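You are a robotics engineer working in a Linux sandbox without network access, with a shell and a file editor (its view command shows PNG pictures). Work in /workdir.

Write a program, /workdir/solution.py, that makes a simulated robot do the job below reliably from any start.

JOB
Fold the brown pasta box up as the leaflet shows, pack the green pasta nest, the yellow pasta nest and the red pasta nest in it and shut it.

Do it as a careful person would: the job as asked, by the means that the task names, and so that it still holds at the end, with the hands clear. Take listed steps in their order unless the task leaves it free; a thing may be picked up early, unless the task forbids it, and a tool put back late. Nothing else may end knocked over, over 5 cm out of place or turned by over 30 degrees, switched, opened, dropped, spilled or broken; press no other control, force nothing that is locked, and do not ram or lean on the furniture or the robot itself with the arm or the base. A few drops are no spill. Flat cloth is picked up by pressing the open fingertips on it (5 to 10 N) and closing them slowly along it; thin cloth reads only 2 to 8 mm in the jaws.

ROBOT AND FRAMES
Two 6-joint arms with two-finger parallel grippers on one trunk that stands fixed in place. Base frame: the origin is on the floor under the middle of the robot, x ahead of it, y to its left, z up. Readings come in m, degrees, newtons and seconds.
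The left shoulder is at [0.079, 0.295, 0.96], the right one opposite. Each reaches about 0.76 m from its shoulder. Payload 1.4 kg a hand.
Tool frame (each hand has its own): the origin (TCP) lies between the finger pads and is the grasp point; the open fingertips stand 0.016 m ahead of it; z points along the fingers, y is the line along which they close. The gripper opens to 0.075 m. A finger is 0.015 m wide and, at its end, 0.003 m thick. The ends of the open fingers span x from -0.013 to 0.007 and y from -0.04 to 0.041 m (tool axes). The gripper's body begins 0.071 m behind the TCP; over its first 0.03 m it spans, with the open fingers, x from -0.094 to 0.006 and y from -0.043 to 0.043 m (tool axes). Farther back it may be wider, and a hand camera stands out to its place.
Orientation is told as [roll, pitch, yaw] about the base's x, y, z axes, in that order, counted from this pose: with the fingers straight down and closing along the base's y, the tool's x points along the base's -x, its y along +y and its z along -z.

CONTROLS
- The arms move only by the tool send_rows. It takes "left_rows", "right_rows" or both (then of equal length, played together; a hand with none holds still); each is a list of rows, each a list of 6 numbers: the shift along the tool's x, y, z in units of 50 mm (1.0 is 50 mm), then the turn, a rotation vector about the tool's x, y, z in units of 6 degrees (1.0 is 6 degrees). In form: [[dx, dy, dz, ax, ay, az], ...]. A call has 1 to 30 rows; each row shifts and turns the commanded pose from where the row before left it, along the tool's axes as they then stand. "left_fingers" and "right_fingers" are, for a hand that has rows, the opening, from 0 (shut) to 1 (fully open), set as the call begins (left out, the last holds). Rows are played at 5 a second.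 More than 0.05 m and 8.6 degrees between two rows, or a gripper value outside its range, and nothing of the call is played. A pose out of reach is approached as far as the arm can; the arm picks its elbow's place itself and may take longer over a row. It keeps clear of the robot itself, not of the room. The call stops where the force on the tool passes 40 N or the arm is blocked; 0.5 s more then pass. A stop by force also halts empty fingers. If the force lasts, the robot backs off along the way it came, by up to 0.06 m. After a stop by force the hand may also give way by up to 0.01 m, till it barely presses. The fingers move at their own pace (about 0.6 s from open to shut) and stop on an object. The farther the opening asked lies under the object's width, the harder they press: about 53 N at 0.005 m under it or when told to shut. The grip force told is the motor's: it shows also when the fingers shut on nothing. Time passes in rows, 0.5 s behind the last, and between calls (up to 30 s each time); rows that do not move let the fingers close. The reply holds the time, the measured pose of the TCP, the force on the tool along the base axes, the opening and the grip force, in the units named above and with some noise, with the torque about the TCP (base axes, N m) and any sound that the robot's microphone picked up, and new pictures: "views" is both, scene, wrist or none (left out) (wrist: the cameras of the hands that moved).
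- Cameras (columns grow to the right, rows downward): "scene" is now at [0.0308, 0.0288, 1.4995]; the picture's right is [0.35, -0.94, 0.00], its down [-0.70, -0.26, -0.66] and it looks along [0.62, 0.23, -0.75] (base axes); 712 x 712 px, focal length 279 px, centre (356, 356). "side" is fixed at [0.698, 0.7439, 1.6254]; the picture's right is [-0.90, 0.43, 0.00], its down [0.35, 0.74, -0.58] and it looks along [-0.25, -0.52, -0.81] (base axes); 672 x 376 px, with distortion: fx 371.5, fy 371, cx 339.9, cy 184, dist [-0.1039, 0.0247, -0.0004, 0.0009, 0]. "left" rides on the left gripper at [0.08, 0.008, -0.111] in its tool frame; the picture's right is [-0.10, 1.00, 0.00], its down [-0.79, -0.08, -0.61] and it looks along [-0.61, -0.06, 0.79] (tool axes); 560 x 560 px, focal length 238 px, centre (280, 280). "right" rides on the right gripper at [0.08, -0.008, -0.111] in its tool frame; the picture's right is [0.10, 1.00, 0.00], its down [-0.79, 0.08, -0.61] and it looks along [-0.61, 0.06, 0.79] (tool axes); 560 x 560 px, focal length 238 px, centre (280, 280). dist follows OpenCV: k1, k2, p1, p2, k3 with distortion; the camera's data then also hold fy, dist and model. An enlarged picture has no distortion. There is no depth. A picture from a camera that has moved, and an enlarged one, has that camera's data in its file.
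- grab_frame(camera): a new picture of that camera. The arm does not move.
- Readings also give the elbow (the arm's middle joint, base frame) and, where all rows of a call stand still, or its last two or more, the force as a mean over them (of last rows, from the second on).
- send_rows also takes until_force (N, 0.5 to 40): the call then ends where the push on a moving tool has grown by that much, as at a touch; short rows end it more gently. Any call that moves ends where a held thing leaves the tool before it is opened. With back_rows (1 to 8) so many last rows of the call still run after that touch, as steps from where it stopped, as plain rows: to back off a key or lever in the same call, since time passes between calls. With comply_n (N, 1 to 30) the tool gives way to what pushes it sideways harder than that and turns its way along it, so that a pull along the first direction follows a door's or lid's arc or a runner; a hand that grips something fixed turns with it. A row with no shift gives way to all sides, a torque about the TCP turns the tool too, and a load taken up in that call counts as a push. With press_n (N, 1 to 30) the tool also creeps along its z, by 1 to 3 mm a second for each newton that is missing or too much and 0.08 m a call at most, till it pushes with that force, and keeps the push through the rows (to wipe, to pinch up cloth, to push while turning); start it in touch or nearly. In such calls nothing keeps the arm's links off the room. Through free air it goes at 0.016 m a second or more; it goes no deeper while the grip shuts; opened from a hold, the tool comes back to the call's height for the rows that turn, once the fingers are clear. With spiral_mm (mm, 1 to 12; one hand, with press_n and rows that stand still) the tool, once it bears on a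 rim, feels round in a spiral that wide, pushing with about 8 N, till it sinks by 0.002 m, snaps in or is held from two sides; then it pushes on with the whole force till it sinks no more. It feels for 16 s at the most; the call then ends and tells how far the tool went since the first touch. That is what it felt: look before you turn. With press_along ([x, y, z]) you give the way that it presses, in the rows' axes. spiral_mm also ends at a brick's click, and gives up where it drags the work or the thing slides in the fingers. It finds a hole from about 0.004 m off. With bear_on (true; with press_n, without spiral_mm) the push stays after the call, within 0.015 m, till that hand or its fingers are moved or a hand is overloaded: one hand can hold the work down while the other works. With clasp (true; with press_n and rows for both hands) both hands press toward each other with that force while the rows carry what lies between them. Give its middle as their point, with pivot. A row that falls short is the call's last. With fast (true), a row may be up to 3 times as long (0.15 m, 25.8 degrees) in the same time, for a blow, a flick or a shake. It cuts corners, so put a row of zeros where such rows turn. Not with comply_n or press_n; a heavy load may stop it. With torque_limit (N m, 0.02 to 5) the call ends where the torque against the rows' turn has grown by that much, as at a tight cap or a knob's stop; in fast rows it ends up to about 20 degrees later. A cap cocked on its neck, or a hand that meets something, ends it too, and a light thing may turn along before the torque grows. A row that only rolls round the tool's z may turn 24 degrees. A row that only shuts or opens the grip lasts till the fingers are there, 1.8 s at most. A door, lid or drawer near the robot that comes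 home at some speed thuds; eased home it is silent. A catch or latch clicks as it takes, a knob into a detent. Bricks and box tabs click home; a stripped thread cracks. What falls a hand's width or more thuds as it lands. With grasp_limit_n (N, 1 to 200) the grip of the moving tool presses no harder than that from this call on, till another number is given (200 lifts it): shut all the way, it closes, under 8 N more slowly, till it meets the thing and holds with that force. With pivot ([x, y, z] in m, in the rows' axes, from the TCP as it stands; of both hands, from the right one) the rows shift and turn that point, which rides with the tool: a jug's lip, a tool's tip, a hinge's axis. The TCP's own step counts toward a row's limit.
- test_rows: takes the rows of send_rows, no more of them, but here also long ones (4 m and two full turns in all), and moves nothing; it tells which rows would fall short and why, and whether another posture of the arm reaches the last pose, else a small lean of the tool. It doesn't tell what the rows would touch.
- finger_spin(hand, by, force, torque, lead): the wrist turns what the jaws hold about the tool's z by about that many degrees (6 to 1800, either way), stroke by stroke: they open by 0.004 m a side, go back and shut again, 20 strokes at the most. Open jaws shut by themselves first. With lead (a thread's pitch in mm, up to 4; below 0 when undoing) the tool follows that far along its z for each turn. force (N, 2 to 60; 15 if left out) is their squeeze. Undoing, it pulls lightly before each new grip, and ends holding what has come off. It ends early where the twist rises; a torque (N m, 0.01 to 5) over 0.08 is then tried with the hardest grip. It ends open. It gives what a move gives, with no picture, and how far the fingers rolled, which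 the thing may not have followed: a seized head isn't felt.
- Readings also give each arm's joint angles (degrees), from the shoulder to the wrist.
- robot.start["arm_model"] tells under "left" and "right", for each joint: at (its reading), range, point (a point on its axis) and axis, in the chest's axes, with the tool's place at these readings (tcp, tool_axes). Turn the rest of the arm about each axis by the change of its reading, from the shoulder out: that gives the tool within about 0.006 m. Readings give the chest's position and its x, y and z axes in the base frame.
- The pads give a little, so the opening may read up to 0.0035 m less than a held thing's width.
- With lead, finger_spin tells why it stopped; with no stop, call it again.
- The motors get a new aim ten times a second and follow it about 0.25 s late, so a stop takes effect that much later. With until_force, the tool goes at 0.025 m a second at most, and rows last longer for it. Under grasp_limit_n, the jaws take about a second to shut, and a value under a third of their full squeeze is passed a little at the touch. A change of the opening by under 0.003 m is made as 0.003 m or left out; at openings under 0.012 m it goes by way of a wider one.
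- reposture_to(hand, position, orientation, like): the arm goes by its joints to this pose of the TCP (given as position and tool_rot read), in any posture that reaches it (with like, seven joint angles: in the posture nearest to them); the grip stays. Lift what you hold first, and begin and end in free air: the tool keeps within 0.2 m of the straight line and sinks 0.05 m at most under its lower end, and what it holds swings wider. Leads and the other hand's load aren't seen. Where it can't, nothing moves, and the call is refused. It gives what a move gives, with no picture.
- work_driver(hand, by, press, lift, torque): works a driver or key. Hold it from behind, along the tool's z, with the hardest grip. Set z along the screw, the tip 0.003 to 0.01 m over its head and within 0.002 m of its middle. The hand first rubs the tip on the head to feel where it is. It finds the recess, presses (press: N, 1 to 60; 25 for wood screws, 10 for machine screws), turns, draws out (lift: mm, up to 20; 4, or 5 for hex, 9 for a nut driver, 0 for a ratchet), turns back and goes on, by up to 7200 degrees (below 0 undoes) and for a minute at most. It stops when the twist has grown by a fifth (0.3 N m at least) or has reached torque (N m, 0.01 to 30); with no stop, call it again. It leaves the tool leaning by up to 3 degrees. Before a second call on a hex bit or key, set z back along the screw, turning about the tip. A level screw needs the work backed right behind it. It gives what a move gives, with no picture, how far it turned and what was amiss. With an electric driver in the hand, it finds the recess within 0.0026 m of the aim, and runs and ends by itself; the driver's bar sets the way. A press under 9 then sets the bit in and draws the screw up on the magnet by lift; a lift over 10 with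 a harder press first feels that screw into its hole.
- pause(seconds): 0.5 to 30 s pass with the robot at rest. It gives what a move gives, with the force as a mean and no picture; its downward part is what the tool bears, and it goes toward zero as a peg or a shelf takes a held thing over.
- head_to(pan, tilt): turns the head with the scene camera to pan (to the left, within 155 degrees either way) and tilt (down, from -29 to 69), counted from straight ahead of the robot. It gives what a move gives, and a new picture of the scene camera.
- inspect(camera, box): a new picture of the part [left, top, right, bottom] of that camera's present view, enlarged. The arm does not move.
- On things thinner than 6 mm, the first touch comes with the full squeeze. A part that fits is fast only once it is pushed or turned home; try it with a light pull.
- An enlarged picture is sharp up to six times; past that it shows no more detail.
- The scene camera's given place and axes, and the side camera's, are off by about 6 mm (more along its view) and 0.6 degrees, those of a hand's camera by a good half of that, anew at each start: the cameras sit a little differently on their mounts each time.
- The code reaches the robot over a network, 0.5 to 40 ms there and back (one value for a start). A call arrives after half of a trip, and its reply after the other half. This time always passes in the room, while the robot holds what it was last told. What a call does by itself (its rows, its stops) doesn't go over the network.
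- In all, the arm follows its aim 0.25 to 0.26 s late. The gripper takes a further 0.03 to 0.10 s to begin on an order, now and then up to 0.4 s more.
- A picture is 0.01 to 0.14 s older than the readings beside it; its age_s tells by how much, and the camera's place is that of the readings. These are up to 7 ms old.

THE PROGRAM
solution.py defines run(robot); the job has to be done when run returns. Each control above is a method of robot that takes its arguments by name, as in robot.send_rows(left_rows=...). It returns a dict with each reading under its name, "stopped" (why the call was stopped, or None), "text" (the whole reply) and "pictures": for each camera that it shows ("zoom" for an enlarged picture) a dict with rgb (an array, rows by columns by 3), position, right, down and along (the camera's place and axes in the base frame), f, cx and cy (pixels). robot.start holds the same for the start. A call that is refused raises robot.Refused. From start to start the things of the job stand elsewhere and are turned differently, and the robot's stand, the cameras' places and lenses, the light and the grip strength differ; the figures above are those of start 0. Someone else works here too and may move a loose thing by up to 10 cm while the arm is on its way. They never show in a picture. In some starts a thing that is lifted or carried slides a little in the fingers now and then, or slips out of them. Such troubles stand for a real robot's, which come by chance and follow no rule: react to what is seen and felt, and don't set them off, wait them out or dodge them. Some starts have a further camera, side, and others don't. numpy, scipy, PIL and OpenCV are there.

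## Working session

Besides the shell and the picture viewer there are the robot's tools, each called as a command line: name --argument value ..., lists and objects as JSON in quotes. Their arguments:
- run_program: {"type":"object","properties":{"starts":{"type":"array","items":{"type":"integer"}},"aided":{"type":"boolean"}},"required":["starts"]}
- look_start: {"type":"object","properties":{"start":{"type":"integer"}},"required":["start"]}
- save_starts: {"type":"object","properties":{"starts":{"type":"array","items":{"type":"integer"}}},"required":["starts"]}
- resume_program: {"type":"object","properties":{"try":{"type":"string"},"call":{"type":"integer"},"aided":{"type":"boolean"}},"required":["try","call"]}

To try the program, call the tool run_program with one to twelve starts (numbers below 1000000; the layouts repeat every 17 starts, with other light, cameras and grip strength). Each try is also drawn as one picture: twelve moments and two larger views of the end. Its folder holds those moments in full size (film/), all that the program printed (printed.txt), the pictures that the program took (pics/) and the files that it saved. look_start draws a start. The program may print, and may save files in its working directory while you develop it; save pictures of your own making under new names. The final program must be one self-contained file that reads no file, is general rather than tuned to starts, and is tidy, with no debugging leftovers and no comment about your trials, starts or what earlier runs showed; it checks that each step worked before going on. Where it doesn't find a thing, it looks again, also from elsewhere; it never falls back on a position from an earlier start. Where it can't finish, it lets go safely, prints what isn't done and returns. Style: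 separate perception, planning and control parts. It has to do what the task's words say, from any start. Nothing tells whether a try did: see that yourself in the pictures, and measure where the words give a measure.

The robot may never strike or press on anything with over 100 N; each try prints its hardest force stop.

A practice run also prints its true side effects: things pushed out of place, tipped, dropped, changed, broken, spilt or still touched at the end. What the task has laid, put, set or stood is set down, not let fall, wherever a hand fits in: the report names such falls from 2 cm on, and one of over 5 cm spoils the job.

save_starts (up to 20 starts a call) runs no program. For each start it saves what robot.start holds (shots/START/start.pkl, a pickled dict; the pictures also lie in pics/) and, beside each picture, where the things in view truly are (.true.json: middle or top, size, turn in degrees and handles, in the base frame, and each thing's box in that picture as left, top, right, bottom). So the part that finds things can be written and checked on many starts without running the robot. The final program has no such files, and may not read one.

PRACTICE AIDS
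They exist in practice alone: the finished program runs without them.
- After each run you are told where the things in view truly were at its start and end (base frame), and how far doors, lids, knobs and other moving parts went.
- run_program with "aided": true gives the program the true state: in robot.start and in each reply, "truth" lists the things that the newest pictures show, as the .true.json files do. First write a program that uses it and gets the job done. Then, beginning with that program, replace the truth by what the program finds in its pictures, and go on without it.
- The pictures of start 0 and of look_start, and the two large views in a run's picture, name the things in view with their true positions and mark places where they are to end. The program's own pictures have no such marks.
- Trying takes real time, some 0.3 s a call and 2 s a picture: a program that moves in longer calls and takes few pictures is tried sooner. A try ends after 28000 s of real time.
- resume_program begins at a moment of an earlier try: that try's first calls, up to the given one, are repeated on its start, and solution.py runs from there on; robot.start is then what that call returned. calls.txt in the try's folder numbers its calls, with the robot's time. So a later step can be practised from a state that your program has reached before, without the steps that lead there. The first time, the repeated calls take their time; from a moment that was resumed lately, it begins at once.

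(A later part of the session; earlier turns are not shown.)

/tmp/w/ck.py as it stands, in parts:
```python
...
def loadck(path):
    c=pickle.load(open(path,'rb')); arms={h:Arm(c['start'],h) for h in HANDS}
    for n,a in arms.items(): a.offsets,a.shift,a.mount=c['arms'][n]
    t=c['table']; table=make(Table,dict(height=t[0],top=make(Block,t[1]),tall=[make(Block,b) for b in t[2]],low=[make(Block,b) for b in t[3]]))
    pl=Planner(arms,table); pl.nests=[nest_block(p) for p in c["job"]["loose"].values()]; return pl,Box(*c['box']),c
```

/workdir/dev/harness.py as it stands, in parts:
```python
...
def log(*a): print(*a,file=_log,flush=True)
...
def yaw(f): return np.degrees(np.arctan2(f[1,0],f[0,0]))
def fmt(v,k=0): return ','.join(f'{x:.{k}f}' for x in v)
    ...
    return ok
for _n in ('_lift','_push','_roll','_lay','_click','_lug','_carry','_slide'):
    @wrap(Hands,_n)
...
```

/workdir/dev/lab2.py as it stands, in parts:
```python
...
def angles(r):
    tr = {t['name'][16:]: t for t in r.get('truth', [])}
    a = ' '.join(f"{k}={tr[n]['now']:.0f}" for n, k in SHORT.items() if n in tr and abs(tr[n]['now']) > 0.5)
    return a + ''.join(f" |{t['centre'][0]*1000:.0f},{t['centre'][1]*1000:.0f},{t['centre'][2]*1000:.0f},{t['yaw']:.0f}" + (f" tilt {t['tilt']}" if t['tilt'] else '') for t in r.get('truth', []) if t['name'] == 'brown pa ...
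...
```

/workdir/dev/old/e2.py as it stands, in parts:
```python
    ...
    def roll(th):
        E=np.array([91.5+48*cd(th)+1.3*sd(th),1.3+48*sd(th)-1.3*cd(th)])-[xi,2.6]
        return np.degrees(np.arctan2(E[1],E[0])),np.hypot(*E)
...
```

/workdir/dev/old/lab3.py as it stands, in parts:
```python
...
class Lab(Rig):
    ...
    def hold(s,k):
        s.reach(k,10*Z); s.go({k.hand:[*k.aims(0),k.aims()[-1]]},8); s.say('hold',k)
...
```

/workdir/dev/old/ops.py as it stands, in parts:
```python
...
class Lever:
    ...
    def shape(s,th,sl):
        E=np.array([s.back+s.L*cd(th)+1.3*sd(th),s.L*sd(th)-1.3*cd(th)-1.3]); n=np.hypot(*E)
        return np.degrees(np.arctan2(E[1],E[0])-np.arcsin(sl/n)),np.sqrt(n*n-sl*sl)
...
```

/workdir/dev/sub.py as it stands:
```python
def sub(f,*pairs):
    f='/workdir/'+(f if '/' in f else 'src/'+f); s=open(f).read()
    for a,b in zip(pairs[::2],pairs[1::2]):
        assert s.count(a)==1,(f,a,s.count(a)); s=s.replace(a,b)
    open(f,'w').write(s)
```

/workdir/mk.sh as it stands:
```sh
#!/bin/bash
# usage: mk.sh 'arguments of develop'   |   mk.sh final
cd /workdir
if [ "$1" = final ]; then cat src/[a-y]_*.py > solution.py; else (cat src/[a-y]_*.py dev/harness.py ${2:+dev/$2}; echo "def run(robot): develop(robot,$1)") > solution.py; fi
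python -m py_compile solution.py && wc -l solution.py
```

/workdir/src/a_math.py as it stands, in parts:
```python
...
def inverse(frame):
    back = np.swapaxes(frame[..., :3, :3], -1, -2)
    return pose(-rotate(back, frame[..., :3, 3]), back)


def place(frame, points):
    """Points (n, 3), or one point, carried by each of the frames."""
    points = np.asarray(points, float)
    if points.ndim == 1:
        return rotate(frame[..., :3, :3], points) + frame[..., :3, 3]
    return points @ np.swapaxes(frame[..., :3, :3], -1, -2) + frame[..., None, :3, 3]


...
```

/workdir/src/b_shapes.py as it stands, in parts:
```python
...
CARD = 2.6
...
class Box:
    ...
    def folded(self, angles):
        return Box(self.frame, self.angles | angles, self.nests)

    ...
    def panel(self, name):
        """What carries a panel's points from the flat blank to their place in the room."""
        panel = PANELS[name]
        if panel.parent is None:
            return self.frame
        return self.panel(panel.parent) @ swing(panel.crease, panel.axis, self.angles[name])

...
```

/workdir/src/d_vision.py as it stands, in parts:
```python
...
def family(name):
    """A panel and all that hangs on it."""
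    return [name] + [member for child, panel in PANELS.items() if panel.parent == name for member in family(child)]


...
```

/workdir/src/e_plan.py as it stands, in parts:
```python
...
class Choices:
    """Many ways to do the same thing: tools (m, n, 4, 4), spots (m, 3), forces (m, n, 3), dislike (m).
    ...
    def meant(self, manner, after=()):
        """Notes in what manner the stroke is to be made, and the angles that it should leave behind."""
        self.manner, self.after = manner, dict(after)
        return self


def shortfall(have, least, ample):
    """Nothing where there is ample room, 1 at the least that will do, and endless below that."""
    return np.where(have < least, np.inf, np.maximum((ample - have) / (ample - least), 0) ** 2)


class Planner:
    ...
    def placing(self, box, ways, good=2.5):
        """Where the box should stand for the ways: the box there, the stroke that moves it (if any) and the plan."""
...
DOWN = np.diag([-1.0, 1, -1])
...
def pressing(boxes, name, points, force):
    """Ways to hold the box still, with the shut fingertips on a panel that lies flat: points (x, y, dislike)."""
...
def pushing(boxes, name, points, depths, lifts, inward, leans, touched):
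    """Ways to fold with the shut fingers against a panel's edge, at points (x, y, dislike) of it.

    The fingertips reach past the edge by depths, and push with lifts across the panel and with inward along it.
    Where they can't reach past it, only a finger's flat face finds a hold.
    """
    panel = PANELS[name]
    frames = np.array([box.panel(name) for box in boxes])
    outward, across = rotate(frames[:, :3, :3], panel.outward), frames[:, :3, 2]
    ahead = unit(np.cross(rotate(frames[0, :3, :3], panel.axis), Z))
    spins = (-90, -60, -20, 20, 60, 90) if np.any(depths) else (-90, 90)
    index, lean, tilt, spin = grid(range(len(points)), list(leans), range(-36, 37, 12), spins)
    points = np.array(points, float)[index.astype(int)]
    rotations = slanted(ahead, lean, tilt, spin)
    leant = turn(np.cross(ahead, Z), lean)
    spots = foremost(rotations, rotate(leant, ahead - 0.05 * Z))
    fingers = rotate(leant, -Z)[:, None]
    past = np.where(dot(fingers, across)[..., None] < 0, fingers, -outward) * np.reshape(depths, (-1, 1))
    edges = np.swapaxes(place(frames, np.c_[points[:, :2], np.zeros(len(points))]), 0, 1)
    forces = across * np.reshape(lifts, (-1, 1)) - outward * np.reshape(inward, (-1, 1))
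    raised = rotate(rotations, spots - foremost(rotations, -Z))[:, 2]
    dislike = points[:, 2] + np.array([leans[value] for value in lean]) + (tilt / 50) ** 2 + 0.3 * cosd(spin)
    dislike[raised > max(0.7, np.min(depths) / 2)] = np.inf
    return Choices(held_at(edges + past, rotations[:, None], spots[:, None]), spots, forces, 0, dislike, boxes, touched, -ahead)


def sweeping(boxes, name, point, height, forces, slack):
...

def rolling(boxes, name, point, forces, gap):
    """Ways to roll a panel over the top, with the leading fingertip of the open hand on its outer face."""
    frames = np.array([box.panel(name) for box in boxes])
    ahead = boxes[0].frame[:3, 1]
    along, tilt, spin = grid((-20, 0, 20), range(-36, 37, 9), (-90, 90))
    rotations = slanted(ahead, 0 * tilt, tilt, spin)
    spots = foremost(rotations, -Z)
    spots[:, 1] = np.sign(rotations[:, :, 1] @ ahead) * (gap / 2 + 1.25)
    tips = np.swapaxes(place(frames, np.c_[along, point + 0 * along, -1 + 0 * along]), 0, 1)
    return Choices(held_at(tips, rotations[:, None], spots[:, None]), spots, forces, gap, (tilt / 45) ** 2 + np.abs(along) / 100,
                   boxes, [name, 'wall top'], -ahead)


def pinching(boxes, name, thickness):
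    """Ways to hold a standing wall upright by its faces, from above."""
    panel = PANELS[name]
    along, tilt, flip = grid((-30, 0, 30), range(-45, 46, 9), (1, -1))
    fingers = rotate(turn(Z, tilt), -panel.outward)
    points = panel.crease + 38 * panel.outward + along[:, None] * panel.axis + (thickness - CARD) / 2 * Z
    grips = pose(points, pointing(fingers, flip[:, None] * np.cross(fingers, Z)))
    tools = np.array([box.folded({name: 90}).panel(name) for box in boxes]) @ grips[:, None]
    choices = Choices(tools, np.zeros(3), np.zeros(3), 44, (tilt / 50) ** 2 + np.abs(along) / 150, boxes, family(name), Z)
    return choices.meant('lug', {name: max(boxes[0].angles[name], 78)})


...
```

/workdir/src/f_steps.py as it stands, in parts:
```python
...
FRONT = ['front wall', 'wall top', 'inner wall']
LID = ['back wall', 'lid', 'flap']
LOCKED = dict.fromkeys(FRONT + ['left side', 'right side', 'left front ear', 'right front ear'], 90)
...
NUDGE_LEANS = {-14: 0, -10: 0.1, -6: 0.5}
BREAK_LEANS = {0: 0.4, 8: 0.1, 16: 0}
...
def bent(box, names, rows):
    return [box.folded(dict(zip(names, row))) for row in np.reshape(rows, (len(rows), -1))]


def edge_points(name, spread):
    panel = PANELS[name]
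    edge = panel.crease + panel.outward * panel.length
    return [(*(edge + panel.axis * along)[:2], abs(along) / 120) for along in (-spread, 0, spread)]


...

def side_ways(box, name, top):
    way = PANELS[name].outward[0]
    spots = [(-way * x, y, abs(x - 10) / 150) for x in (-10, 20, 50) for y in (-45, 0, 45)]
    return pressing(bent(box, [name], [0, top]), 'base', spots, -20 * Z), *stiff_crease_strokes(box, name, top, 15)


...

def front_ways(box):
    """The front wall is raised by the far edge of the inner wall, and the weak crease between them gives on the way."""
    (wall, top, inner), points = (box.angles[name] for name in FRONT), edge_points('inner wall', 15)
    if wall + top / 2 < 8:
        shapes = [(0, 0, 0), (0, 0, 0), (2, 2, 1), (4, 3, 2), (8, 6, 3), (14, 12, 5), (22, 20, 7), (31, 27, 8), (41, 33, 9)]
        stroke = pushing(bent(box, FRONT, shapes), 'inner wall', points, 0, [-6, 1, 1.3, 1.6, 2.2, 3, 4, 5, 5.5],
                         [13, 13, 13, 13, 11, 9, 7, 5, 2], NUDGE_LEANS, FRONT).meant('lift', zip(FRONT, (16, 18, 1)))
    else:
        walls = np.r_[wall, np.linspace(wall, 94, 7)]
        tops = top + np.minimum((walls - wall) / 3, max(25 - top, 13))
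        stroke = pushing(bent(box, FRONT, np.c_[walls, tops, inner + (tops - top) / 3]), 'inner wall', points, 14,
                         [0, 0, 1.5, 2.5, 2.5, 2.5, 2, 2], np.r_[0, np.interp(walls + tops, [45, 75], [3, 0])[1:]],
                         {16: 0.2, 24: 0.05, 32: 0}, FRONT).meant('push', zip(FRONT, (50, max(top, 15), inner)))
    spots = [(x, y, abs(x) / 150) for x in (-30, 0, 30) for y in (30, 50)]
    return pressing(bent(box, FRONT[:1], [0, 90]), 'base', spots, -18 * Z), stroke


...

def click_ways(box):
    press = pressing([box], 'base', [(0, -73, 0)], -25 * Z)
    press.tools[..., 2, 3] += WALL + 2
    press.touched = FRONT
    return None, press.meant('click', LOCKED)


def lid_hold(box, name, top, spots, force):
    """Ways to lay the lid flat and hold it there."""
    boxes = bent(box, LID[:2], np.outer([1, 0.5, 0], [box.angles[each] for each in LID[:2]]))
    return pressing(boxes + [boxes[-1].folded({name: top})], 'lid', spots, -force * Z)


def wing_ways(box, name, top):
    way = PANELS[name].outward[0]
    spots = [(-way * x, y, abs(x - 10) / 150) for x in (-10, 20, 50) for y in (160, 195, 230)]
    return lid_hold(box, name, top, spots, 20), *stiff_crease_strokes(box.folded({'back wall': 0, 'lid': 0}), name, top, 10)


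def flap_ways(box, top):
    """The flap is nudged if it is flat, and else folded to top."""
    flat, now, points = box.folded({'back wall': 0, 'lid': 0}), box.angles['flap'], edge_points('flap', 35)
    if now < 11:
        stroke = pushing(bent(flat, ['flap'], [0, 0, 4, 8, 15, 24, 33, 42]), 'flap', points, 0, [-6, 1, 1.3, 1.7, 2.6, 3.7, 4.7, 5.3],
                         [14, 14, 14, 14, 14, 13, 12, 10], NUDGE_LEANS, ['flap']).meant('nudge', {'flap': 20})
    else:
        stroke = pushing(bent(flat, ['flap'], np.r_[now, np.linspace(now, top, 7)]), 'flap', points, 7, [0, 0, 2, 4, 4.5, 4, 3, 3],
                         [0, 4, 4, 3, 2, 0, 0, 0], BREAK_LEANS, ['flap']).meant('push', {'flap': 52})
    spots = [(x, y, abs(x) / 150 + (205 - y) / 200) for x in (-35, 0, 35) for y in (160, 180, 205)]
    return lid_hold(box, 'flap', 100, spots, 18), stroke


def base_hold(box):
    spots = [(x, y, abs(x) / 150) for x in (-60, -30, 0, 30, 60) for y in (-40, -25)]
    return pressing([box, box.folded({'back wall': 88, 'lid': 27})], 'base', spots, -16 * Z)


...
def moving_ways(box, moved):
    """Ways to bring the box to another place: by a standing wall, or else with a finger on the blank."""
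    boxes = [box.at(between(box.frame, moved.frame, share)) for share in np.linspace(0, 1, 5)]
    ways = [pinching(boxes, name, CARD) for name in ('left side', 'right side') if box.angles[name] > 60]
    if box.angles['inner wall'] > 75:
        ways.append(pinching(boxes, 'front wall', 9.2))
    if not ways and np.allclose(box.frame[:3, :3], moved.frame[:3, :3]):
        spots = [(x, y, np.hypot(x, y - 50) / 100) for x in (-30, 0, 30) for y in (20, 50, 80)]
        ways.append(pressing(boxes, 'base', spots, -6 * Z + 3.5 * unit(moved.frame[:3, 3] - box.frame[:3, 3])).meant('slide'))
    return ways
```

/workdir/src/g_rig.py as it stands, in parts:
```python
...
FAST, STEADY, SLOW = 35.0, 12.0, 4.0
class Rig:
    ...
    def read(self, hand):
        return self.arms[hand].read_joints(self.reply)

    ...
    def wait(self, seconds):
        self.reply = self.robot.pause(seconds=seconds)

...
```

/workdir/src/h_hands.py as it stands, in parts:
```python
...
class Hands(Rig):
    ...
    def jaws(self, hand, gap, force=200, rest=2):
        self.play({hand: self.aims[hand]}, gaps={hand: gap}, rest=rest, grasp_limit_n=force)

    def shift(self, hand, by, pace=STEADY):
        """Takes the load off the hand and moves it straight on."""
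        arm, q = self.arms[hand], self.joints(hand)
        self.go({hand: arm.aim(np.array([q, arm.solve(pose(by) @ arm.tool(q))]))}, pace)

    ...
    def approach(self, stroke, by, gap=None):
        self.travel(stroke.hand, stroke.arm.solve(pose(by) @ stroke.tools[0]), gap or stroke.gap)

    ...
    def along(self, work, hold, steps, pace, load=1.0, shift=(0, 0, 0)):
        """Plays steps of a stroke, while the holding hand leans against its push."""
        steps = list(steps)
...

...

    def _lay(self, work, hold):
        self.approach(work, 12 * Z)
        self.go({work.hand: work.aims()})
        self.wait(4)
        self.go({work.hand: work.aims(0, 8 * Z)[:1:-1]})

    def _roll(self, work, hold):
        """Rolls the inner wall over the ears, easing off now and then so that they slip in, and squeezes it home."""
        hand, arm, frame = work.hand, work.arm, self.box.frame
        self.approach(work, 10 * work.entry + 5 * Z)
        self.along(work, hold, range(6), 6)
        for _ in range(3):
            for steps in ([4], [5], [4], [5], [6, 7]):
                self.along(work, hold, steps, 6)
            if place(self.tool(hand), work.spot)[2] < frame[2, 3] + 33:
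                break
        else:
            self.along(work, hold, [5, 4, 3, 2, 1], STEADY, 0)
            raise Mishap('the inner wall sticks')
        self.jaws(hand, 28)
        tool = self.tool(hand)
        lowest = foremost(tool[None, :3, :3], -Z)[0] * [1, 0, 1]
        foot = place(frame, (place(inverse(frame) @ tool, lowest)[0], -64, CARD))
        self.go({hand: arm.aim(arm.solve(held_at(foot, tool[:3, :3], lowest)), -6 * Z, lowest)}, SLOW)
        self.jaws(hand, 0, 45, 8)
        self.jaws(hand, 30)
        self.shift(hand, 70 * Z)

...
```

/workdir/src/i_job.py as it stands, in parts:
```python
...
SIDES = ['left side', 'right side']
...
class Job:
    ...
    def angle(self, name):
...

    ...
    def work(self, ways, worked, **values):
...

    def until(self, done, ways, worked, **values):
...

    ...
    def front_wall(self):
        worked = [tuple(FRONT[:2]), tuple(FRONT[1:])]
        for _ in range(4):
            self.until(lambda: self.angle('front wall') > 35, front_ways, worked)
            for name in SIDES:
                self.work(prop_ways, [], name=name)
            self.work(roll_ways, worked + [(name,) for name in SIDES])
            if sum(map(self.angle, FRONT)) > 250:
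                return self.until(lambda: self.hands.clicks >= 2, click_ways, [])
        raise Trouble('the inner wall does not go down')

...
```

```bash
cd /workdir && grep -v '^     \.' runs/060_start3/log.txt | grep -v '^     [a-z]*$' | grep -v check | sed 's/ cpu [0-9]*//' | cut -c1-190 | head -40; echo; sed -n 4,17p runs/060_start3/log.txt | cut -c1-150; awk '/== 7/{f=1} f' runs/060_start0/log.txt | cut -c1-170 | grep -B3 -m1 'roll:'
```

```text
== 0 finding the blank t=0
  NESTS #40 yellow 443,-148,754 err -1,-0,0; red 532,-157,754 err -2,-1,0; green 353,-140,754 err -1,-1,0;
== 1 the left side t=68
  PLAN hold:l0.2 z(-15,-25,-96)x(3,-9,2) nudge:r0.5 z(-16,41,-90)x(-1,-9,-4) push:r0.2 z(27,21,-94)x(5,-8,-0) set:r0.2 z(25,41,-88)x(1,-9,-4)
  MISHAP the fingers slip off the edge
  withdraw
  LOOK #71 t=154 q=0.52 @476,169,2 err -0.1,-0.0,-0.1 []: 
  PLAN hold:l0.2 z(-16,-25,-96)x(2,-9,2) nudge:r0.4 z(-22,41,-89)x(-1,-9,-4) push:r0.2 z(27,21,-94)x(1,-10,-2) set:r0.2 z(27,21,-94)x(5,-8,-0)
  MISHAP the fingers slip off the edge
  withdraw
  LOOK #102 t=222 q=0.53 @476,165,4 err -0.1,-0.3,-0.2 []: 
  PLAN hold:l0.3 z(-16,-24,-96)x(2,-10,2) nudge:r0.4 z(-16,41,-90)x(-1,-9,-4) push:r0.1 z(27,21,-94)x(1,-10,-2) set:r0.2 z(27,21,-94)x(5,-8,-0)
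  MISHAP the fingers slip off the edge
  withdraw
  LOOK #133 t=290 q=0.52 @475,162,5 err 0.3,-0.3,-0.1 []: L=2
  PLAN hold:l0.4 z(-28,-40,-87)x(2,-9,3) nudge:r0.5 z(-16,41,-90)x(-1,-9,-4) push:r0.3 z(25,41,-88)x(1,-9,-4) set:r0.3 z(25,41,-88)x(1,-9,-4)
  LOOK #161 t=353 q=0.51 @461,158,5 err -0.3,-0.3,0.2 []: L=4
  PLAN hold:l0.3 z(-28,-40,-87)x(2,-9,3) nudge:r0.2 z(-22,41,-89)x(-1,-9,-4) push:r0.1 z(27,21,-94)x(1,-10,-2) set:r0.1 z(27,21,-94)x(1,-10,-2)
  LOOK #183 t=404 q=0.45 @461,157,6 err -0.2,-0.5,-0.2 [L=-12 lb=3]: L=78 lf=-1 lb=-1
== 2 the right side t=404
  PLAN hold:r0.7 z(44,20,-87)x(-4,9,-0) nudge:l0.0 z(24,0,-97)x(-0,10,-0) push:l0.8 z(0,-41,-91)x(-0,-9,4) set:l0.2 z(0,-21,-98)x(-0,-10,2)
  LOOK #204 t=460 q=0.39 @462,158,6 err -0.5,-0.3,0.1 []: L=78 R=78 lf=-1 rf=-1 lb=-1 rb=-1
== 3 the left front ear t=460
  PLAN lug:l0.0 z(0,-0,-100)x(-0,10,0) 462,198 6
  LOOK #213 t=482 q=0.40 @461,197,6 err -0.4,-0.1,0.1 []: L=78 R=78 lf=-1 rf=-1 lb=-1 rb=-1
  PLAN hold:l0.0 z(4,-8,-100)x(-9,4,-1) push:r1.3 z(-3,41,-91)x(9,-4,-2) set:r0.1 z(14,20,-97)x(-7,7,0)
  LOOK #228 t=521 q=0.41 @461,196,6 err -0.4,-0.2,0.2 []: L=74 R=78 lf=86 rf=-1 lb=-1 rb=-1
== 4 the right front ear t=521
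  PLAN lug:l0.0 z(0,0,-100)x(0,10,0) 461,196 -24
  LOOK #237 t=542 q=0.36 @464,197,-22 err 0.0,0.4,-0.2 []: L=78 R=77 lf=86 rf=-1 lb=-1 rb=-1
  PLAN hold:l0.1 z(-4,-29,-96)x(-8,-6,2) push:r0.4 z(6,40,-91)x(-10,-0,-1) set:r0.5 z(30,27,-91)x(-8,6,-1)
  LOOK #252 t=577 q=0.36 @464,197,-22 err -0.0,0.3,-0.2 []: L=78 R=70 lf=86 rf=84 lb=-1 rb=-1
== 5 the left back ear t=577
  PLAN hold:r0.1 z(1,9,-100)x(-10,1,-0) push:l0.1 z(19,-15,-97)x(2,-10,2) set:l0.0 z(1,-7,-100)x(-5,-9,1)
  LOOK #267 t=612 q=0.37 @464,197,-22 err -0.1,0.3,-0.2 []: L=72 R=70 lf=86 rf=84 lb=95 rb=-1
== 6 the right back ear t=612
  PLAN lug:l0.0 z(0,-0,-100)x(0,-10,0) 424,197 -7
  LOOK #276 t=630 q=0.39 @437,196,-8 err -0.6,-0.2,0.4 []: L=78 R=70 lf=86 rf=84 lb=95 rb=-1
  PLAN hold:r0.1 z(-3,-8,-100)x(9,-4,-0) push:l0.2 z(-7,-1,-100)x(-0,-10,0) set:l0.1 z(-0,-7,-100)x(3,-10,1)
  LOOK #291 t=665 q=0.40 @437,196,-8 err -0.6,-0.2,0.4 []: L=78 R=64 lf=86 rf=84 lb=95 rb=-1

  PLAN hold:l0.2 z(-15,-25,-96)x(3,-9,2) nudge:r0.5 z(-16,41,-90)x(-1,-9,-4) push:r0.2 z(27,21,-94)x(5,-8,-0) set:r0.2 z(25,41,-88)x(1,-9,-4)
    check 0.51/0.51
     . 43 l 20,44,1 F-1,1,-20 R22 || @477,172,0
     nudge
     . 45 r -154,-25,4 F-0,0,-12 R16 || 
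     . 46 r -141,-28,2 F8,0,-4 R14 || 
     . 47 r -143,-28,2 F18,1,-7 R15 | l 21,43,-1 F-14,3,-17 R27 || 
     . 48 r -69,-18,30 F1,-0,2 R2 | l 19,43,-1 F-15,4,-17 R24 || @478,170,2
     . 49 r -147,-18,24 F-1,-1,3 R2 | l 19,43,1 F-0,2,-20 R21 || 
     nudge
     . 51 r -153,-20,3 F-0,2,-13 R18 || 
     . 52 r -141,-21,2 F8,0,-4 R16 || 
     . 53 r -143,-25,1 F17,-0,-7 R24 | l 20,43,0 F-14,4,-17 R27 || 
     . 54 r -62,-14,34 F-0,-1,1 R9 | l 19,43,-2 F-14,4,-16 R25 || @477,170,2
     . 199 l 94,0,40 F1,0,-1 R2 g44 || R=79 rf=85
     . 200 l 92,1,77 F-0,0,3 R2 g44 || 
  LOOK #202 t=500 q=0.33 @398,175,44 err 0.7,0.2,-0.3 [lw=-3] cpu 1: L=76 R=79 lf=86 rf=85 lb=93 rb=90 F=45 T=1 I=1
  PLAN hold:l0.0 z(6,-6,-100)x(-10,-0,-1) roll:r0.4 z(45,0,-89)x(-9,0,-5)
```

```bash
cd /workdir && cat > /tmp/nud.py <<'E'
import glob,re,sys
for f in sorted(glob.glob('runs/0[5-9]*_start*/log.txt')):
    if int(f[5:8])<int(sys.argv[1]): continue
    L=open(f).read().split('\n'); cur=None
    def flush():
        if cur: print(f[5:16].ljust(11),cur['step'],cur['d'],'n=%d'%cur['n'],'z',cur['z'][:3],'FAIL'*cur['bad'],cur['ang'][-60:])
    step=''
    for i,l in enumerate(L):
        if l.startswith('=='): step=l.split()[1]
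        if 'PLAN' in l:
            flush(); m=re.search(r'(nudge|lift):(\w)[\d.]+ (z\(.*?\)x\(.*?\))',l); cur=m and dict(step=step,d=m.group(2)+' '+m.group(3),n=0,bad=0,z=[],ang='')
        elif cur and l.strip() in('nudge','lift'):
            cur['n']+=1
            try:
                k=[x for x in L[i+1:i+8] if x.startswith('     .')]
                cur['z'].append(k[0].split()[3].split(',')[2]); cur['ang']+=' ['+' '.join(w for w in k[3].split('||')[1].split() if w[0]!='@')+']'
            except Exception: pass
        elif cur and 'MISHAP' in l: cur['bad']=1
    flush()
E
python /tmp/nud.py 55 | cut -c1-150; ls runs | tail -22 | tr '\n' ' '
```

```text
060_start0/ 1 r z(-17,-0,-98)x(0,10,-0) n=1 z ['-2']   [L=39]
060_start0/ 2 l z(24,-0,-97)x(-0,10,-0) n=1 z ['-0']   [R=24]
060_start0/ 7 l z(-0,-24,-97)x(-10,0,-0) n=1 z ['2']   [F=48 T=13 I=12]
060_start14 1 r z(-22,41,-89)x(1,9,4) n=1 z ['4']   [L=33]
060_start14 2 l z(24,0,-97)x(-0,10,-0) n=1 z ['-1']   [R=26]
060_start14 7 l z(-21,-24,-95)x(-10,1,2) n=1 z ['0']   []
060_start14 7 l z(-0,-24,-97)x(10,0,-0) n=1 z ['0']   [F=48 T=14 I=13]
060_start3/ 1 r z(-16,41,-90)x(-1,-9,-4) n=4 z ['4', '3', '3'] FAIL  [] [] [] []
060_start3/ 1 r z(-22,41,-89)x(-1,-9,-4) n=4 z ['3', '3', '3'] FAIL  [] [] [] []
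060_start3/ 1 r z(-16,41,-90)x(-1,-9,-4) n=4 z ['3', '3', '3'] FAIL  [] [L=1] [] [L=2]
060_start3/ 1 r z(-16,41,-90)x(-1,-9,-4) n=2 z ['4', '6']   [L=4] []
060_start3/ 1 r z(-22,41,-89)x(-1,-9,-4) n=1 z ['4']   [L=40]
060_start3/ 2 l z(24,0,-97)x(-0,10,-0) n=1 z ['-4']   [R=19]
060_start9/ 1 r z(-24,-0,-97)x(0,-10,-0) n=1 z ['-1']   [L=31]
060_start9/ 2 l z(24,0,-97)x(-0,10,-0) n=1 z ['0']   [R=24]
060_start9/ 7 r z(21,-24,-95)x(-10,-1,-2) n=1 z ['-3']   []
060_start9/ 7 r z(21,-17,-96)x(-10,-0,-2) n=1 z ['-3']   [F=47 T=15 I=14]
054_start4 054_start5 054_start6 054_start7 054_start8 054_start9 055_start0 055_start14 055_start3 055_start9 056_start3 057_start0 057_start12 057_start3 057_start9 058_start26 058_start9 059_start9 060_start0 060_start14 060_start3 060_start9 
```

```bash
cd /workdir
cat dev/sub.py dev/dry.py dev/ck.py; for s in 9 0 14 3; do ls runs/060_start$s/ck | sort -n | tr '\n' ' '; grep -B1 '== 7' runs/060_start$s/log.txt | head -1| cut -c1-140; done
```

```text
def sub(f,*pairs):
    f='/workdir/'+(f if '/' in f else 'src/'+f); s=open(f).read()
    for a,b in zip(pairs[::2],pairs[1::2]):
        assert s.count(a)==1,(f,a,s.count(a)); s=s.replace(a,b)
    open(f,'w').write(s)
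"""Kinematic dry run: dry.py N... (layouts)"""
import os,sys,glob,pickle; os.makedirs(d:=f'/tmp/dry{sys.argv[1]}',exist_ok=True); os.chdir(d)
for f in sorted(glob.glob('/workdir/src/[a-y]_*.py'))+['/workdir/dev/harness.py']+os.environ.get('X','').split(): exec(compile(open(f).read(),f,'exec'))
L=pickle.load(open('/workdir/dev/layouts.pkl','rb'))
class Fake:
    Refused=KeyError
    def __init__(s,S): s.start=S; s.r=dict(S,stopped=None,text=''); s.a={h:Arm(S,h) for h in HANDS}; s.T={h:s.a[h].read_pose(S) for h in HANDS}
    def out(s,dt):
        s.r=dict(s.r,t=s.r['t']+dt)
        for h,T in s.T.items(): s.r[h+'_position']=T[:3,3]/1000; s.r[h+'_tool_rot']=Rotation.from_matrix(T[:3,:3]*[-1,1,-1]).as_euler('xyz',degrees=True)
        return s.r
    def send_rows(s,**k):
        for h in HANDS:
            for r in k.get(h+'_rows',[]):
                assert np.linalg.norm(r[:3])<=1 and np.linalg.norm(r[3:])*6<8.6,r
                s.T[h]=s.T[h]@twist(np.array(r)*np.r_[[50]*3,[np.radians(6)]*3]); n=len(k[h+'_rows'])
            if h+'_fingers' in k: s.r[h+'_finger_gap']=max(k[h+'_fingers']*0.075,0.054*(k['grasp_limit_n']==6))
        return s.out(0.5+0.2*n)
    def pause(s,seconds): return s.out(seconds)
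def prepare(j):
    h=j.hands; h.go({k:Arm.REST for k in HANDS},FAST); h.box,j.table,n=L[N]; h.planner=Planner(h.arms,j.table); j.loose={c:p-24*Z for c,p in n.items()}; j.mind_nests()
    for hand in HANDS:
        for q in h.planner.lookouts(hand,j.box,8,h.outline(other(hand))): h.travel(hand,q,FULL_GAP)
        h.park()
Job.prepare=prepare; Job.check_box=lambda j:None; Job.check_nest=lambda j,*a:np.zeros(3); Job.look_for_nests=lambda j:j.mind_nests()
Eyes.find_box=lambda e,box,*a:(box,0.4); checkpoint=lambda j:None
@wrap(Hands,'perform')
def _(s,old,plan,check):
    keep=Arm.STIFFNESS,Arm.GIVE; Arm.STIFFNESS=keep[0]*1e3; Arm.GIVE=keep[1]*0
    try: old()
    finally: Arm.STIFFNESS,Arm.GIVE=keep
    if plan[0].manner=='click': s.clicks=2
    if plan[0].manner=='carry':
        j=Dev.job; c=min(j.loose,key=lambda c:np.linalg.norm(j.loose[c]-plan[0].points[0])); p=plan[0].points[-1].copy(); p[2]=j.table.floor(p); j.loose[c]=p
        if in_box(s.box,p): del j.loose[c]; s.box=s.box.holding(s.box.nests|{c:place(inverse(s.box.frame),p)[:2]})
for N in map(int,sys.argv[1:]):
    _log=open(f'/tmp/dry{N}.txt','w'); Dev.step=Dev.calls=0; t=time.time(); develop(Fake(pickle.load(open(f'/workdir/shots/{N}/start.pkl','rb'))),**eval('dict(%s)'%os.environ.get('A','')))
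    ls=open(f'/tmp/dry{N}.txt').read().split('\n'); step=''
    print(N,f'calls {Dev.calls} real {time.time()-t:.0f}',end=': ')
    for i,l in enumerate(ls):
        if l.startswith('=='): step=l.split(' t=')[0][3:]
        if 'MISHAP' in l or 'TROUBLE' in l or 'DONE' in l or 'withdraw' in l: print(f'[{step}]',l.strip(),end='; ')
        if 'CRASH' in l: print('\n'.join([x for x in ls[i:] if x.strip(' ^~')][-3:]))
    print(flush=True)
import os,glob,pickle,sys
os.chdir('/tmp/w')
for f in sorted(glob.glob('/workdir/src/[a-y]_*.py'))+['/workdir/dev/harness.py']: exec(compile(open(f).read(),f,'exec'))
def V(*a): return np.array(a,float)
def loadck(path):
    c=pickle.load(open(path,'rb')); arms={h:Arm(c['start'],h) for h in HANDS}
    for n,a in arms.items(): a.offsets,a.shift,a.mount=c['arms'][n]
    t=c['table']; table=make(Table,dict(height=t[0],top=make(Block,t[1]),tall=[make(Block,b) for b in t[2]],low=[make(Block,b) for b in t[3]]))
    pl=Planner(arms,table); pl.nests=[nest_block(p) for p in c["job"]["loose"].values()]; return pl,Box(*c['box']),c
39.pkl 62.pkl 83.pkl 98.pkl 107.pkl 123.pkl 139.pkl 148.pkl 163.pkl 178.pkl 190.pkl 203.pkl 215.pkl 226.pkl 235.pkl 244.pkl 269.pkl 278.pkl 287.pkl 305.pkl 314.pkl 323.pkl 341.pkl 351.pkl 361.pkl 371.pkl 382.pkl 393.pkl 403.pkl   LOOK #190 t=477 q=0.37 @409,68,46 err 0.4,0.8,-0.4 [L=3 rb=-5] cpu 1: L=70 R=70 lf=89 rf=88 lb=90 rb=101 I=1
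40.pkl 61.pkl 82.pkl 98.pkl 107.pkl 123.pkl 135.pkl 146.pkl 161.pkl 174.pkl 184.pkl 193.pkl 202.pkl 220.pkl 230.pkl 239.pkl 248.pkl 266.pkl 276.pkl 285.pkl 294.pkl 312.pkl 322.pkl 331.pkl 340.pkl 358.pkl   LOOK #161 t=399 q=0.33 @399,176,45 err 0.2,0.2,0.2 [] cpu 1: L=71 R=72 lf=86 rf=85 lb=93 rb=90
39.pkl 45.pkl 66.pkl 87.pkl 102.pkl 118.pkl 127.pkl 142.pkl 157.pkl 169.pkl 182.pkl 196.pkl 205.pkl 215.pkl 224.pkl 233.pkl 258.pkl 267.pkl 276.pkl 295.pkl 305.pkl 315.pkl 336.pkl 345.pkl 354.pkl 374.pkl   LOOK #169 t=397 q=0.35 @384,213,60 err -0.3,0.9,0.1 [] cpu 1: L=70 R=71 lf=86 rf=84 lb=91 rb=96
40.pkl 71.pkl 102.pkl 133.pkl 161.pkl 183.pkl 204.pkl 213.pkl 228.pkl 237.pkl 252.pkl 267.pkl 276.pkl 291.pkl 306.pkl 321.pkl 336.pkl 351.pkl 
```

```bash
cd /workdir && python - <<'E'
exec(open('dev/sub.py').read())
s=open('src/f_steps.py').read()
a=s.index('def front_ways'); b=s.index('def click_ways')
s=s[:a]+'''def top_ways(box):
    """The crease under the wall top is broken while the front wall is held flat, for the ears would give way to its stiffness."""
    flat = box.folded({'front wall': 0, 'wall top': box.angles['wall top'] + box.angles['inner wall'], 'inner wall': 0})
    nudge, push = weak_crease_strokes(flat, 'wall top', edge_points('inner wall', 15), 112)
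    spots = [(x, y, (y + 100) / 80) for x in (-70, -45, -12, 0, 12, 45, 70) for y in (-86, -93, -100)]
    return laying_hold(box, FRONT[:1], 'wall top', 112, spots, 19), *[nudge] * (flat.angles['wall top'] < 9), push


def front_ways(box):
    """The front wall is raised by the inner wall, which is held by its faces."""
    wall, top, inner = (box.angles[name] for name in FRONT)
    walls, slopes = np.linspace(wall, 88, 8), np.linspace(np.clip(wall + top + inner, 68, 100), 124, 8)
    boxes = bent(box, FRONT[:2], np.c_[walls, slopes - walls - inner])
    forces = np.array([shape.panel('front wall')[:3, 2] for shape in boxes]) * np.c_[[0, 3, 4.5, 4.5, 4.5, 4, 3, 2]]
    spots = [(x, y, abs(x) / 150 + max(y - 50, 0) / 150) for x in (-60, -30, 0, 30, 60) for y in (30, 50, 68)]
    hoist = pinching(boxes, 'inner wall', CARD, forces).meant('hoist', {'front wall': 46})
    return pressing(bent(box, FRONT[:1], [0, 90]), 'base', spots, -16 * Z), hoist


def prop_ways(box, name):
    """A side that has sagged as its ears were folded is stood upright again."""
    return None, lugging([box], name, CARD)


def roll_ways(box):
    now, over = np.array([box.angles[name] for name in FRONT]), (88, 78, max(box.angles['inner wall'], 12))
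    shapes = np.vstack([np.linspace(now, over, 5), np.maximum([(89, 82, 20), (88, 80, 32), (89, 80, 44), (90, 80, 56)], over)])
    forces = -np.array([0, 0, 0, 1, 3, 4, 6, 6, 4])[:, None] * Z
    roll = rolling(bent(box, FRONT, shapes), 'inner wall', np.linspace(-162, -170, 9), forces, 62)
    spots = [(x, y, abs(x) / 150) for x in (-30, 0, 30) for y in (50, 100, 140)]
    return pressing(bent(box, FRONT, [(50, 0, 0), (90, 90, 0)]), 'base', spots, -14 * Z), roll.meant('roll', LOCKED)


'''+s[b:]
a=s.index('def lid_hold'); b=s.index('def wing_ways'); s=s[:a]+s[b:]
a=s.index('def flap_ways'); b=s.index('def base_hold')
s=s[:a]+'''def flap_ways(box, top):
    """The flap is nudged if it is flat, and else folded to top."""
    nudge, push = weak_crease_strokes(box.folded({'back wall': 0, 'lid': 0}), 'flap', edge_points('flap', 35), top)
    spots = [(x, y, abs(x) / 150 + (205 - y) / 200) for x in (-35, 0, 35) for y in (160, 180, 205)]
    return laying_hold(box, LID[:2], 'flap', 100, spots, 18), nudge if box.angles['flap'] < 11 else push


'''+s[b:]
s=s.replace('def side_ways','''def weak_crease_strokes(box, name, points, top):
    """A nudge for the wall top or the flap, and a push that folds it to top, by the far edge of what hangs on it."""
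    touched, now = family(name), max(box.angles[name], 11)
    nudge = pushing(bent(box, [name], [0, 0, 4, 8, 15, 24, 33, 42]), touched[-1], points, 0, [-6, 1, 1.2, 1.6, 2.4, 3.4, 4.3, 4.8],
                    [14, 14, 14, 14, 14, 13, 12, 10], NUDGE_LEANS, touched)
    push = pushing(bent(box, [name], np.r_[now, np.linspace(now, top, 7)]), touched[-1], points, 7, [0, 0, 2, 4, 4.5, 4, 3, 2.5],
                   [0, 4, 4, 3, 2, 0, 0, 0], BREAK_LEANS, touched)
    return nudge.meant('nudge', {name: 18}), push.meant('push', {name: 52})


def laying_hold(box, chain, name, top, spots, force):
    """Ways to lay a chain of panels flat, and hold it there while the named crease is folded to top."""
    boxes = bent(box, chain, np.outer([1, 0.5, 0], [box.angles[each] for each in chain]))
    return pressing(boxes + [boxes[-1].folded({name: top})], chain[-1], spots, -force * Z)


def side_ways''',1)
s=s.replace("lid_hold(box, name, top, spots, 20)","laying_hold(box, LID[:2], name, top, spots, 20)")
s=s.replace("ways = [pinching(boxes","ways = [lugging(boxes").replace("ways.append(pinching(","ways.append(lugging(")
open('src/f_steps.py','w').write(s)
sub('e_plan.py','''def pinching(boxes, name, thickness):
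    """Ways to hold a standing wall upright by its faces, from above."""''','''def pinching(boxes, name, thickness, forces=(0, 0, 0)):
    """Ways to hold a panel by its faces, with the fingers over its edge. The forces act at its foot."""''',
'''    tools = np.array([box.folded({name: 90}).panel(name) for box in boxes]) @ grips[:, None]
    choices = Choices(tools, np.zeros(3), np.zeros(3), 44, (tilt / 50) ** 2 + np.abs(along) / 150, boxes, family(name), Z)
    return choices.meant('lug', {name: max(boxes[0].angles[name], 78)})
''','''    tools = np.array([box.panel(name) for box in boxes]) @ grips[:, None]
    return Choices(tools, 42 * Z, forces, 44, (tilt / 50) ** 2 + np.abs(along) / 150, boxes, family(name), Z)


def lugging(boxes, name, thickness):
    """Ways to hold a standing wall upright, and bring the box along by it."""
    choices = pinching([box.folded({name: 90}) for box in boxes], name, thickness)
    return choices.meant('lug', {name: max(boxes[0].angles[name], 78)})
''',
'''    dislike[raised > max(0.7, np.min(depths) / 2)] = np.inf
''','''    dislike[raised > max(0.7, np.min(depths) / 2)] = np.inf
    if not np.any(depths):
        dislike += (tilt / 40) ** 2 + shortfall(rotations[:, 2, 0], -0.25, 0)
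''',
"Where they can't reach past it, only a finger's flat face finds a hold.","Where they can't reach past it, only a finger's flat face finds a hold, and not with its sharp corner down.",
'def rolling(boxes, name, point, forces, gap):','def rolling(boxes, name, points, forces, gap):',
"    tips = np.swapaxes(place(frames, np.c_[along, point + 0 * along, -1 + 0 * along]), 0, 1)\n","    tips = place(frames, along[:, None] * X - Z).swapaxes(0, 1) + frames[:, :3, 1] * points[:, None]\n")
sub('h_hands.py',"    def _lay(self","""    def _hoist(self, work, hold):
        hand, count = work.hand, len(work.tools)
        self.approach(work, -32 * work.tools[0, :3, 2])
        self.along(work, hold, [0], STEADY)
        self.jaws(hand, 0, 20, 5)
        self.along(work, hold, range(1, count), 7)
        self.wait(3)
        self.along(work, hold, range(count - 2, count // 2 - 1, -1), 9, 0)
        self.jaws(hand, work.gap)
        self.shift(hand, -35 * work.tools[count // 2, :3, 2])

    def _lay(self""",
"        self.along(work, hold, range(6), 6)\n","        for step in range(6): self.along(work, hold, [step], 6)\n")
sub('i_job.py','''        worked = [tuple(FRONT[:2]), tuple(FRONT[1:])]
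        for _ in range(4):
            self.until(lambda: self.angle('front wall') > 35, front_ways, worked)
            for name in SIDES:
                self.work(prop_ways, [], name=name)
            self.work(roll_ways, worked + [(name,) for name in SIDES])
''','''        worked = [tuple(FRONT[:2])]
        self.until(lambda: self.angle('wall top') + self.angle('inner wall') > 38, top_ways, worked)
        for _ in range(4):
            self.until(lambda: self.angle('front wall') > 30, front_ways, worked)
            for name in SIDES:
                if self.angle(name) < 76:
                    self.work(prop_ways, [], name=name)
            self.work(roll_ways, worked + [tuple(FRONT[1:])] + [(name,) for name in SIDES])
''')
sub('dev/harness.py',"('_lift','_push',","('_lift','_hoist','_push',")
E
cat > /tmp/t20.py <<'E'
import sys; sys.path.insert(0,'/workdir/dev'); from ck import *
for s,c in ((9,190),(0,161),(14,169),(3,351)):
    pl,box,_=loadck(f'/workdir/runs/060_start{s}/ck/{c}.pkl')
    for w,b in ((top_ways,box),(front_ways,box.folded({'wall top':52})),(roll_ways,box.folded({'wall top':45,'front wall':46}))):
        t=time.time(); f=pl.placing(b,w)
        if not f: print(s,w.__name__,None); continue
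        R=f[0].frame[:3,:3].T
        print(s,w.__name__,'move' if f[1] else '',fmt(f[0].frame[:2,3]),round(yaw(f[0].frame)),*[f"{k.manner}:{k.hand[0]}{k.cost:.1f} p({fmt(place(inverse(f[0].frame),k.points[0]))}) z({fmt(R@k.tools[0,:3,2]*100)})x({fmt(R@k.tools[0,:3,0]*10)})" for k in f[2]],f'{time.time()-t:.0f}s')
E
python /tmp/t20.py
```

```text
9 top_ways move 369,28 46 hold:l1.5 p(0,-86,3) z(-18,-62,-77)x(10,-3,-0) nudge:r0.5 p(0,-178,0) z(-0,-10,-99)x(-10,0,-0) push:r0.2 p(0,-175,4) z(41,25,-88)x(-9,1,-4) 48s
9 front_ways  409,68 46 hold:l0.5 p(0,68,3) z(-14,-47,-87)x(-9,-4,3) hoist:r0.1 p(13,-126,6) z(31,36,-88)x(-10,1,-3) 0s
9 roll_ways  409,68 46 hold:l0.0 p(0,100,3) z(-2,-8,-100)x(-9,-5,1) roll:r0.2 p(0,-111,73) z(31,-0,-95)x(-10,0,-3) 0s
0 top_ways move 399,176 30 hold:l0.8 p(12,-86,3) z(33,-55,-77)x(-9,-5,-0) nudge:r1.5 p(-15,-178,0) z(21,-10,-97)x(-10,-0,-2) push:r0.3 p(-15,-175,4) z(21,27,-94)x(-8,5,-0) 42s
0 front_ways  399,176 45 hold:l0.4 p(-0,68,3) z(-12,-47,-87)x(-8,-4,3) hoist:r0.5 p(-11,-127,8) z(45,33,-83)x(-9,2,-4) 0s
0 roll_ways  399,176 45 hold:l0.0 p(-0,100,3) z(8,-2,-100)x(-9,-5,-1) roll:r0.4 p(0,-111,73) z(45,-0,-89)x(-9,0,-5) 0s
14 top_ways move 344,213 75 hold:r1.6 p(-12,-86,3) z(45,-46,-77)x(-7,-7,-0) nudge:l0.1 p(15,-178,0) z(0,-24,-97)x(-10,0,-0) push:l0.2 p(-15,-176,3) z(0,14,-99)x(-10,0,0) 38s
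14 front_ways  384,213 60 hold:l0.8 p(0,68,3) z(-0,-64,-77)x(-10,0,-0) hoist:r0.7 p(-5,-128,11) z(59,30,-75)x(-8,2,-5) 2s
14 roll_ways  384,213 60 hold:r0.6 p(-30,50,3) z(42,24,-87)x(-8,-4,-5) roll:l0.1 p(0,-111,73) z(-16,0,-99)x(-10,0,2) 0s
3 top_ways  437,196 -8 hold:l2.1 p(45,-86,3) z(39,-51,-77)x(-8,-6,-0) nudge:r1.1 p(-15,-178,0) z(21,-17,-96)x(-10,-0,-2) push:r0.0 p(0,-175,4) z(-0,28,-96)x(-10,0,0) 12s
3 front_ways move 437,76 -8 hold:l0.7 p(0,68,3) z(8,-64,-77)x(-10,-1,-0) hoist:r0.8 p(30,-130,15) z(71,26,-66)x(-7,3,-7) 6s
3 roll_ways  437,196 -8 hold:l0.0 p(0,100,3) z(1,-9,-100)x(-6,-8,1) roll:r0.6 p(0,-111,73) z(59,0,-81)x(-8,0,-6) 0s
```

```bash
cd /workdir && python - <<'E'
exec(open('dev/sub.py').read())
sub('f_steps.py',"edge_points('inner wall', 15), 112)","[(-50, -181, 0), (0, -178, 0), (50, -181, 0)], 110)",
"spots = [(x, y, (y + 100) / 80) for x in (-70, -45, -12, 0, 12, 45, 70) for y in (-86, -93, -100)]","spots = [(x, y, (y + 96) / 60) for x in (-84, -70, -14, 0, 14, 70, 84) for y in (-87, -96)]",
"'wall top', 112, spots","'wall top', 110, spots")
E
sed -i 's/for w,b in ((top_ways,box),.*/for w,b in ((top_ways,box),):/' /tmp/t20.py; python /tmp/t20.py
```

```text
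9 top_ways move 409,68 61 hold:l0.9 p(84,-96,3) z(-56,-31,-77)x(-5,9,-0) nudge:r0.8 p(-50,-181,0) z(21,-24,-95)x(-10,-1,-2) push:r0.3 p(-50,-179,4) z(41,13,-90)x(-9,1,-4) 23s
0 top_ways  399,176 45 hold:l1.0 p(0,-87,3) z(17,-62,-77)x(-10,-3,-0) nudge:r1.5 p(-50,-181,0) z(21,-10,-97)x(-10,-0,-2) push:r0.4 p(-50,-179,4) z(21,14,-97)x(3,9,2) 7s
14 top_ways move 344,213 60 hold:r0.4 p(0,-96,3) z(42,-24,-87)x(-5,-9,-0) nudge:l0.2 p(50,-181,0) z(-21,-17,-96)x(-10,0,2) push:l0.4 p(50,-180,4) z(-0,0,-100)x(-10,0,0) 5s
3 top_ways  437,196 -8 hold:l0.9 p(14,-87,3) z(39,-51,-77)x(-8,-6,-0) nudge:r0.6 p(-50,-181,0) z(-0,-10,-99)x(-10,0,-0) push:r0.0 p(-50,-178,4) z(-0,28,-96)x(-10,0,0) 4s
```

```bash
cd /workdir && ./mk.sh 'truth=True,resume="/workdir/runs/060_start0/ck/161.pkl",first=7,last=7' && cat > v.sh <<'E'
#!/bin/bash
# v.sh RUN : short view of a log
grep -v '^     \.' /workdir/runs/$1/log.txt | grep -v '^     [a-z]*$' | grep -v check | sed 's/ z([^ ]*//g; s/ err [^ ]*//; s/ cpu [0-9]*//' | cut -c1-${2:-130}
E
chmod +x v.sh
```

```text
2261 solution.py
```

resume_program --try "060_start0" --call 161 --aided true

```text
start 0: the program ran to its end; ended at 449 s after 17 calls; force stops 0; side effects: none; picture: runs/061_start0/film.png
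truly, at the start (base frame, m): brown pasta box middle [0.428, 0.175, 0.751], turned 45.0 degrees; green pasta nest middle [0.567, -0.109, 0.771], turned -49.0 degrees; brown pasta box inside top [0.426, 0.176, 0.753], turned 45.0 degrees; yellow pasta nest middle [0.636, -0.05, 0.771], turned 1.0 degrees; red pasta nest middle [0.704, 0.008, 0.771], turned 51.0 degrees; brown pasta box back wall middle [0.356, 0.246, 0.751], turned to -0.0 degrees (shut 90.0, open 0.0); brown pasta box left back ear middle [0.275, 0.164, 0.751], turned to 0.0 degrees (shut 90.0, open 0.0); brown pasta box left side middle [0.346, 0.093, 0.751], turned to 0.0 degrees (shut 90.0, open 0.0); brown pasta box lid middle [0.289, 0.314, 0.751], turned to 0.0 degrees (shut 90.0, open 0.0); brown pasta box left lid wing middle [0.212, 0.241, 0.751], turned to 0.0 degrees (shut 90.0, open 0.0); brown pasta box right back ear middle [0.438, 0.327, 0.751], turned to 0.0 degrees (shut 90.0, open 0.0); brown pasta box left front ear middle [0.418, 0.021, 0.751], turned to -0.0 degrees (shut 90.0, open 0.0); brown pasta box right side middle [0.509, 0.257, 0.751], turned to 0.0 degrees (shut 90.0, open 0.0); brown pasta box right lid wing middle [0.361, 0.39, 0.751], turned to 0.0 degrees (shut 90.0, open 0.0); brown pasta box front wall middle [0.499, 0.104, 0.751], turned to -0.0 degrees (shut 90.0, open 0.0); brown pasta box lid flap middle [0.224, 0.378, 0.751], turned to 0.0 degrees (shut 90.0, open 0.0)
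truly, at the end (base frame, m): brown pasta box middle [0.4, 0.177, 0.752], turned 44.0 degrees; green pasta nest middle [0.567, -0.109, 0.771], turned -49.0 degrees; brown pasta box inside top [0.399, 0.178, 0.753], turned 44.0 degrees; yellow pasta nest middle [0.636, -0.05, 0.771], turned 1.0 degrees; red pasta nest middle [0.704, 0.008, 0.771], turned 51.0 degrees; brown pasta box lid flap middle [0.2, 0.383, 0.751], turned to 0.0 degrees (shut 90.0, open 0.0); brown pasta box lid middle [0.263, 0.318, 0.751], turned to 0.1 degrees (shut 90.0, open 0.0); brown pasta box right lid wing middle [0.337, 0.394, 0.752], turned to 0.0 degrees (shut 90.0, open 0.0); brown pasta box left lid wing middle [0.185, 0.247, 0.752], turned to 0.0 degrees (shut 90.0, open 0.0); brown pasta box right back ear middle [0.401, 0.281, 0.783], turned to 89.7 degrees (shut 90.0, open 0.0); brown pasta box back wall middle [0.33, 0.25, 0.752], turned to -0.1 degrees (shut 90.0, open 0.0); brown pasta box left back ear middle [0.297, 0.177, 0.783], turned to 93.0 degrees (shut 90.0, open 0.0); box leaflet middle [0.534, 0.576, 0.883], turned -62.0 degrees
truly, parts that move: brown pasta box back wall turns from 90 (shut) to 0 (open) degrees: -0 at the start, -0.1 to -0 on the way, -0.1 at the end; brown pasta box left back ear turns from 90 (shut) to 0 (open) degrees: 0 at the start, -0.3 to 160.8 on the way, 93 at the end; brown pasta box left side turns from 90 (shut) to 0 (open) degrees: 0 at the start, 0 to 133.6 on the way, 71.2 at the end; brown pasta box lid turns from 90 (shut) to 0 (open) degrees: 0 at the start, 0 to 0.1 on the way, 0.1 at the end; brown pasta box left lid wing turns from 90 (shut) to 0 (open) degrees: 0 at the start, 0 to 0 on the way, 0 at the end; brown pasta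 box right back ear turns from 90 (shut) to 0 (open) degrees: 0 at the start, -4.2 to 155.4 on the way, 89.7 at the end; brown pasta box left front ear turns from 90 (shut) to 0 (open) degrees: -0 at the start, -0.3 to 149.8 on the way, 86.3 at the end; brown pasta box right side turns from 90 (shut) to 0 (open) degrees: 0 at the start, 0 to 136.5 on the way, 71.8 at the end
```

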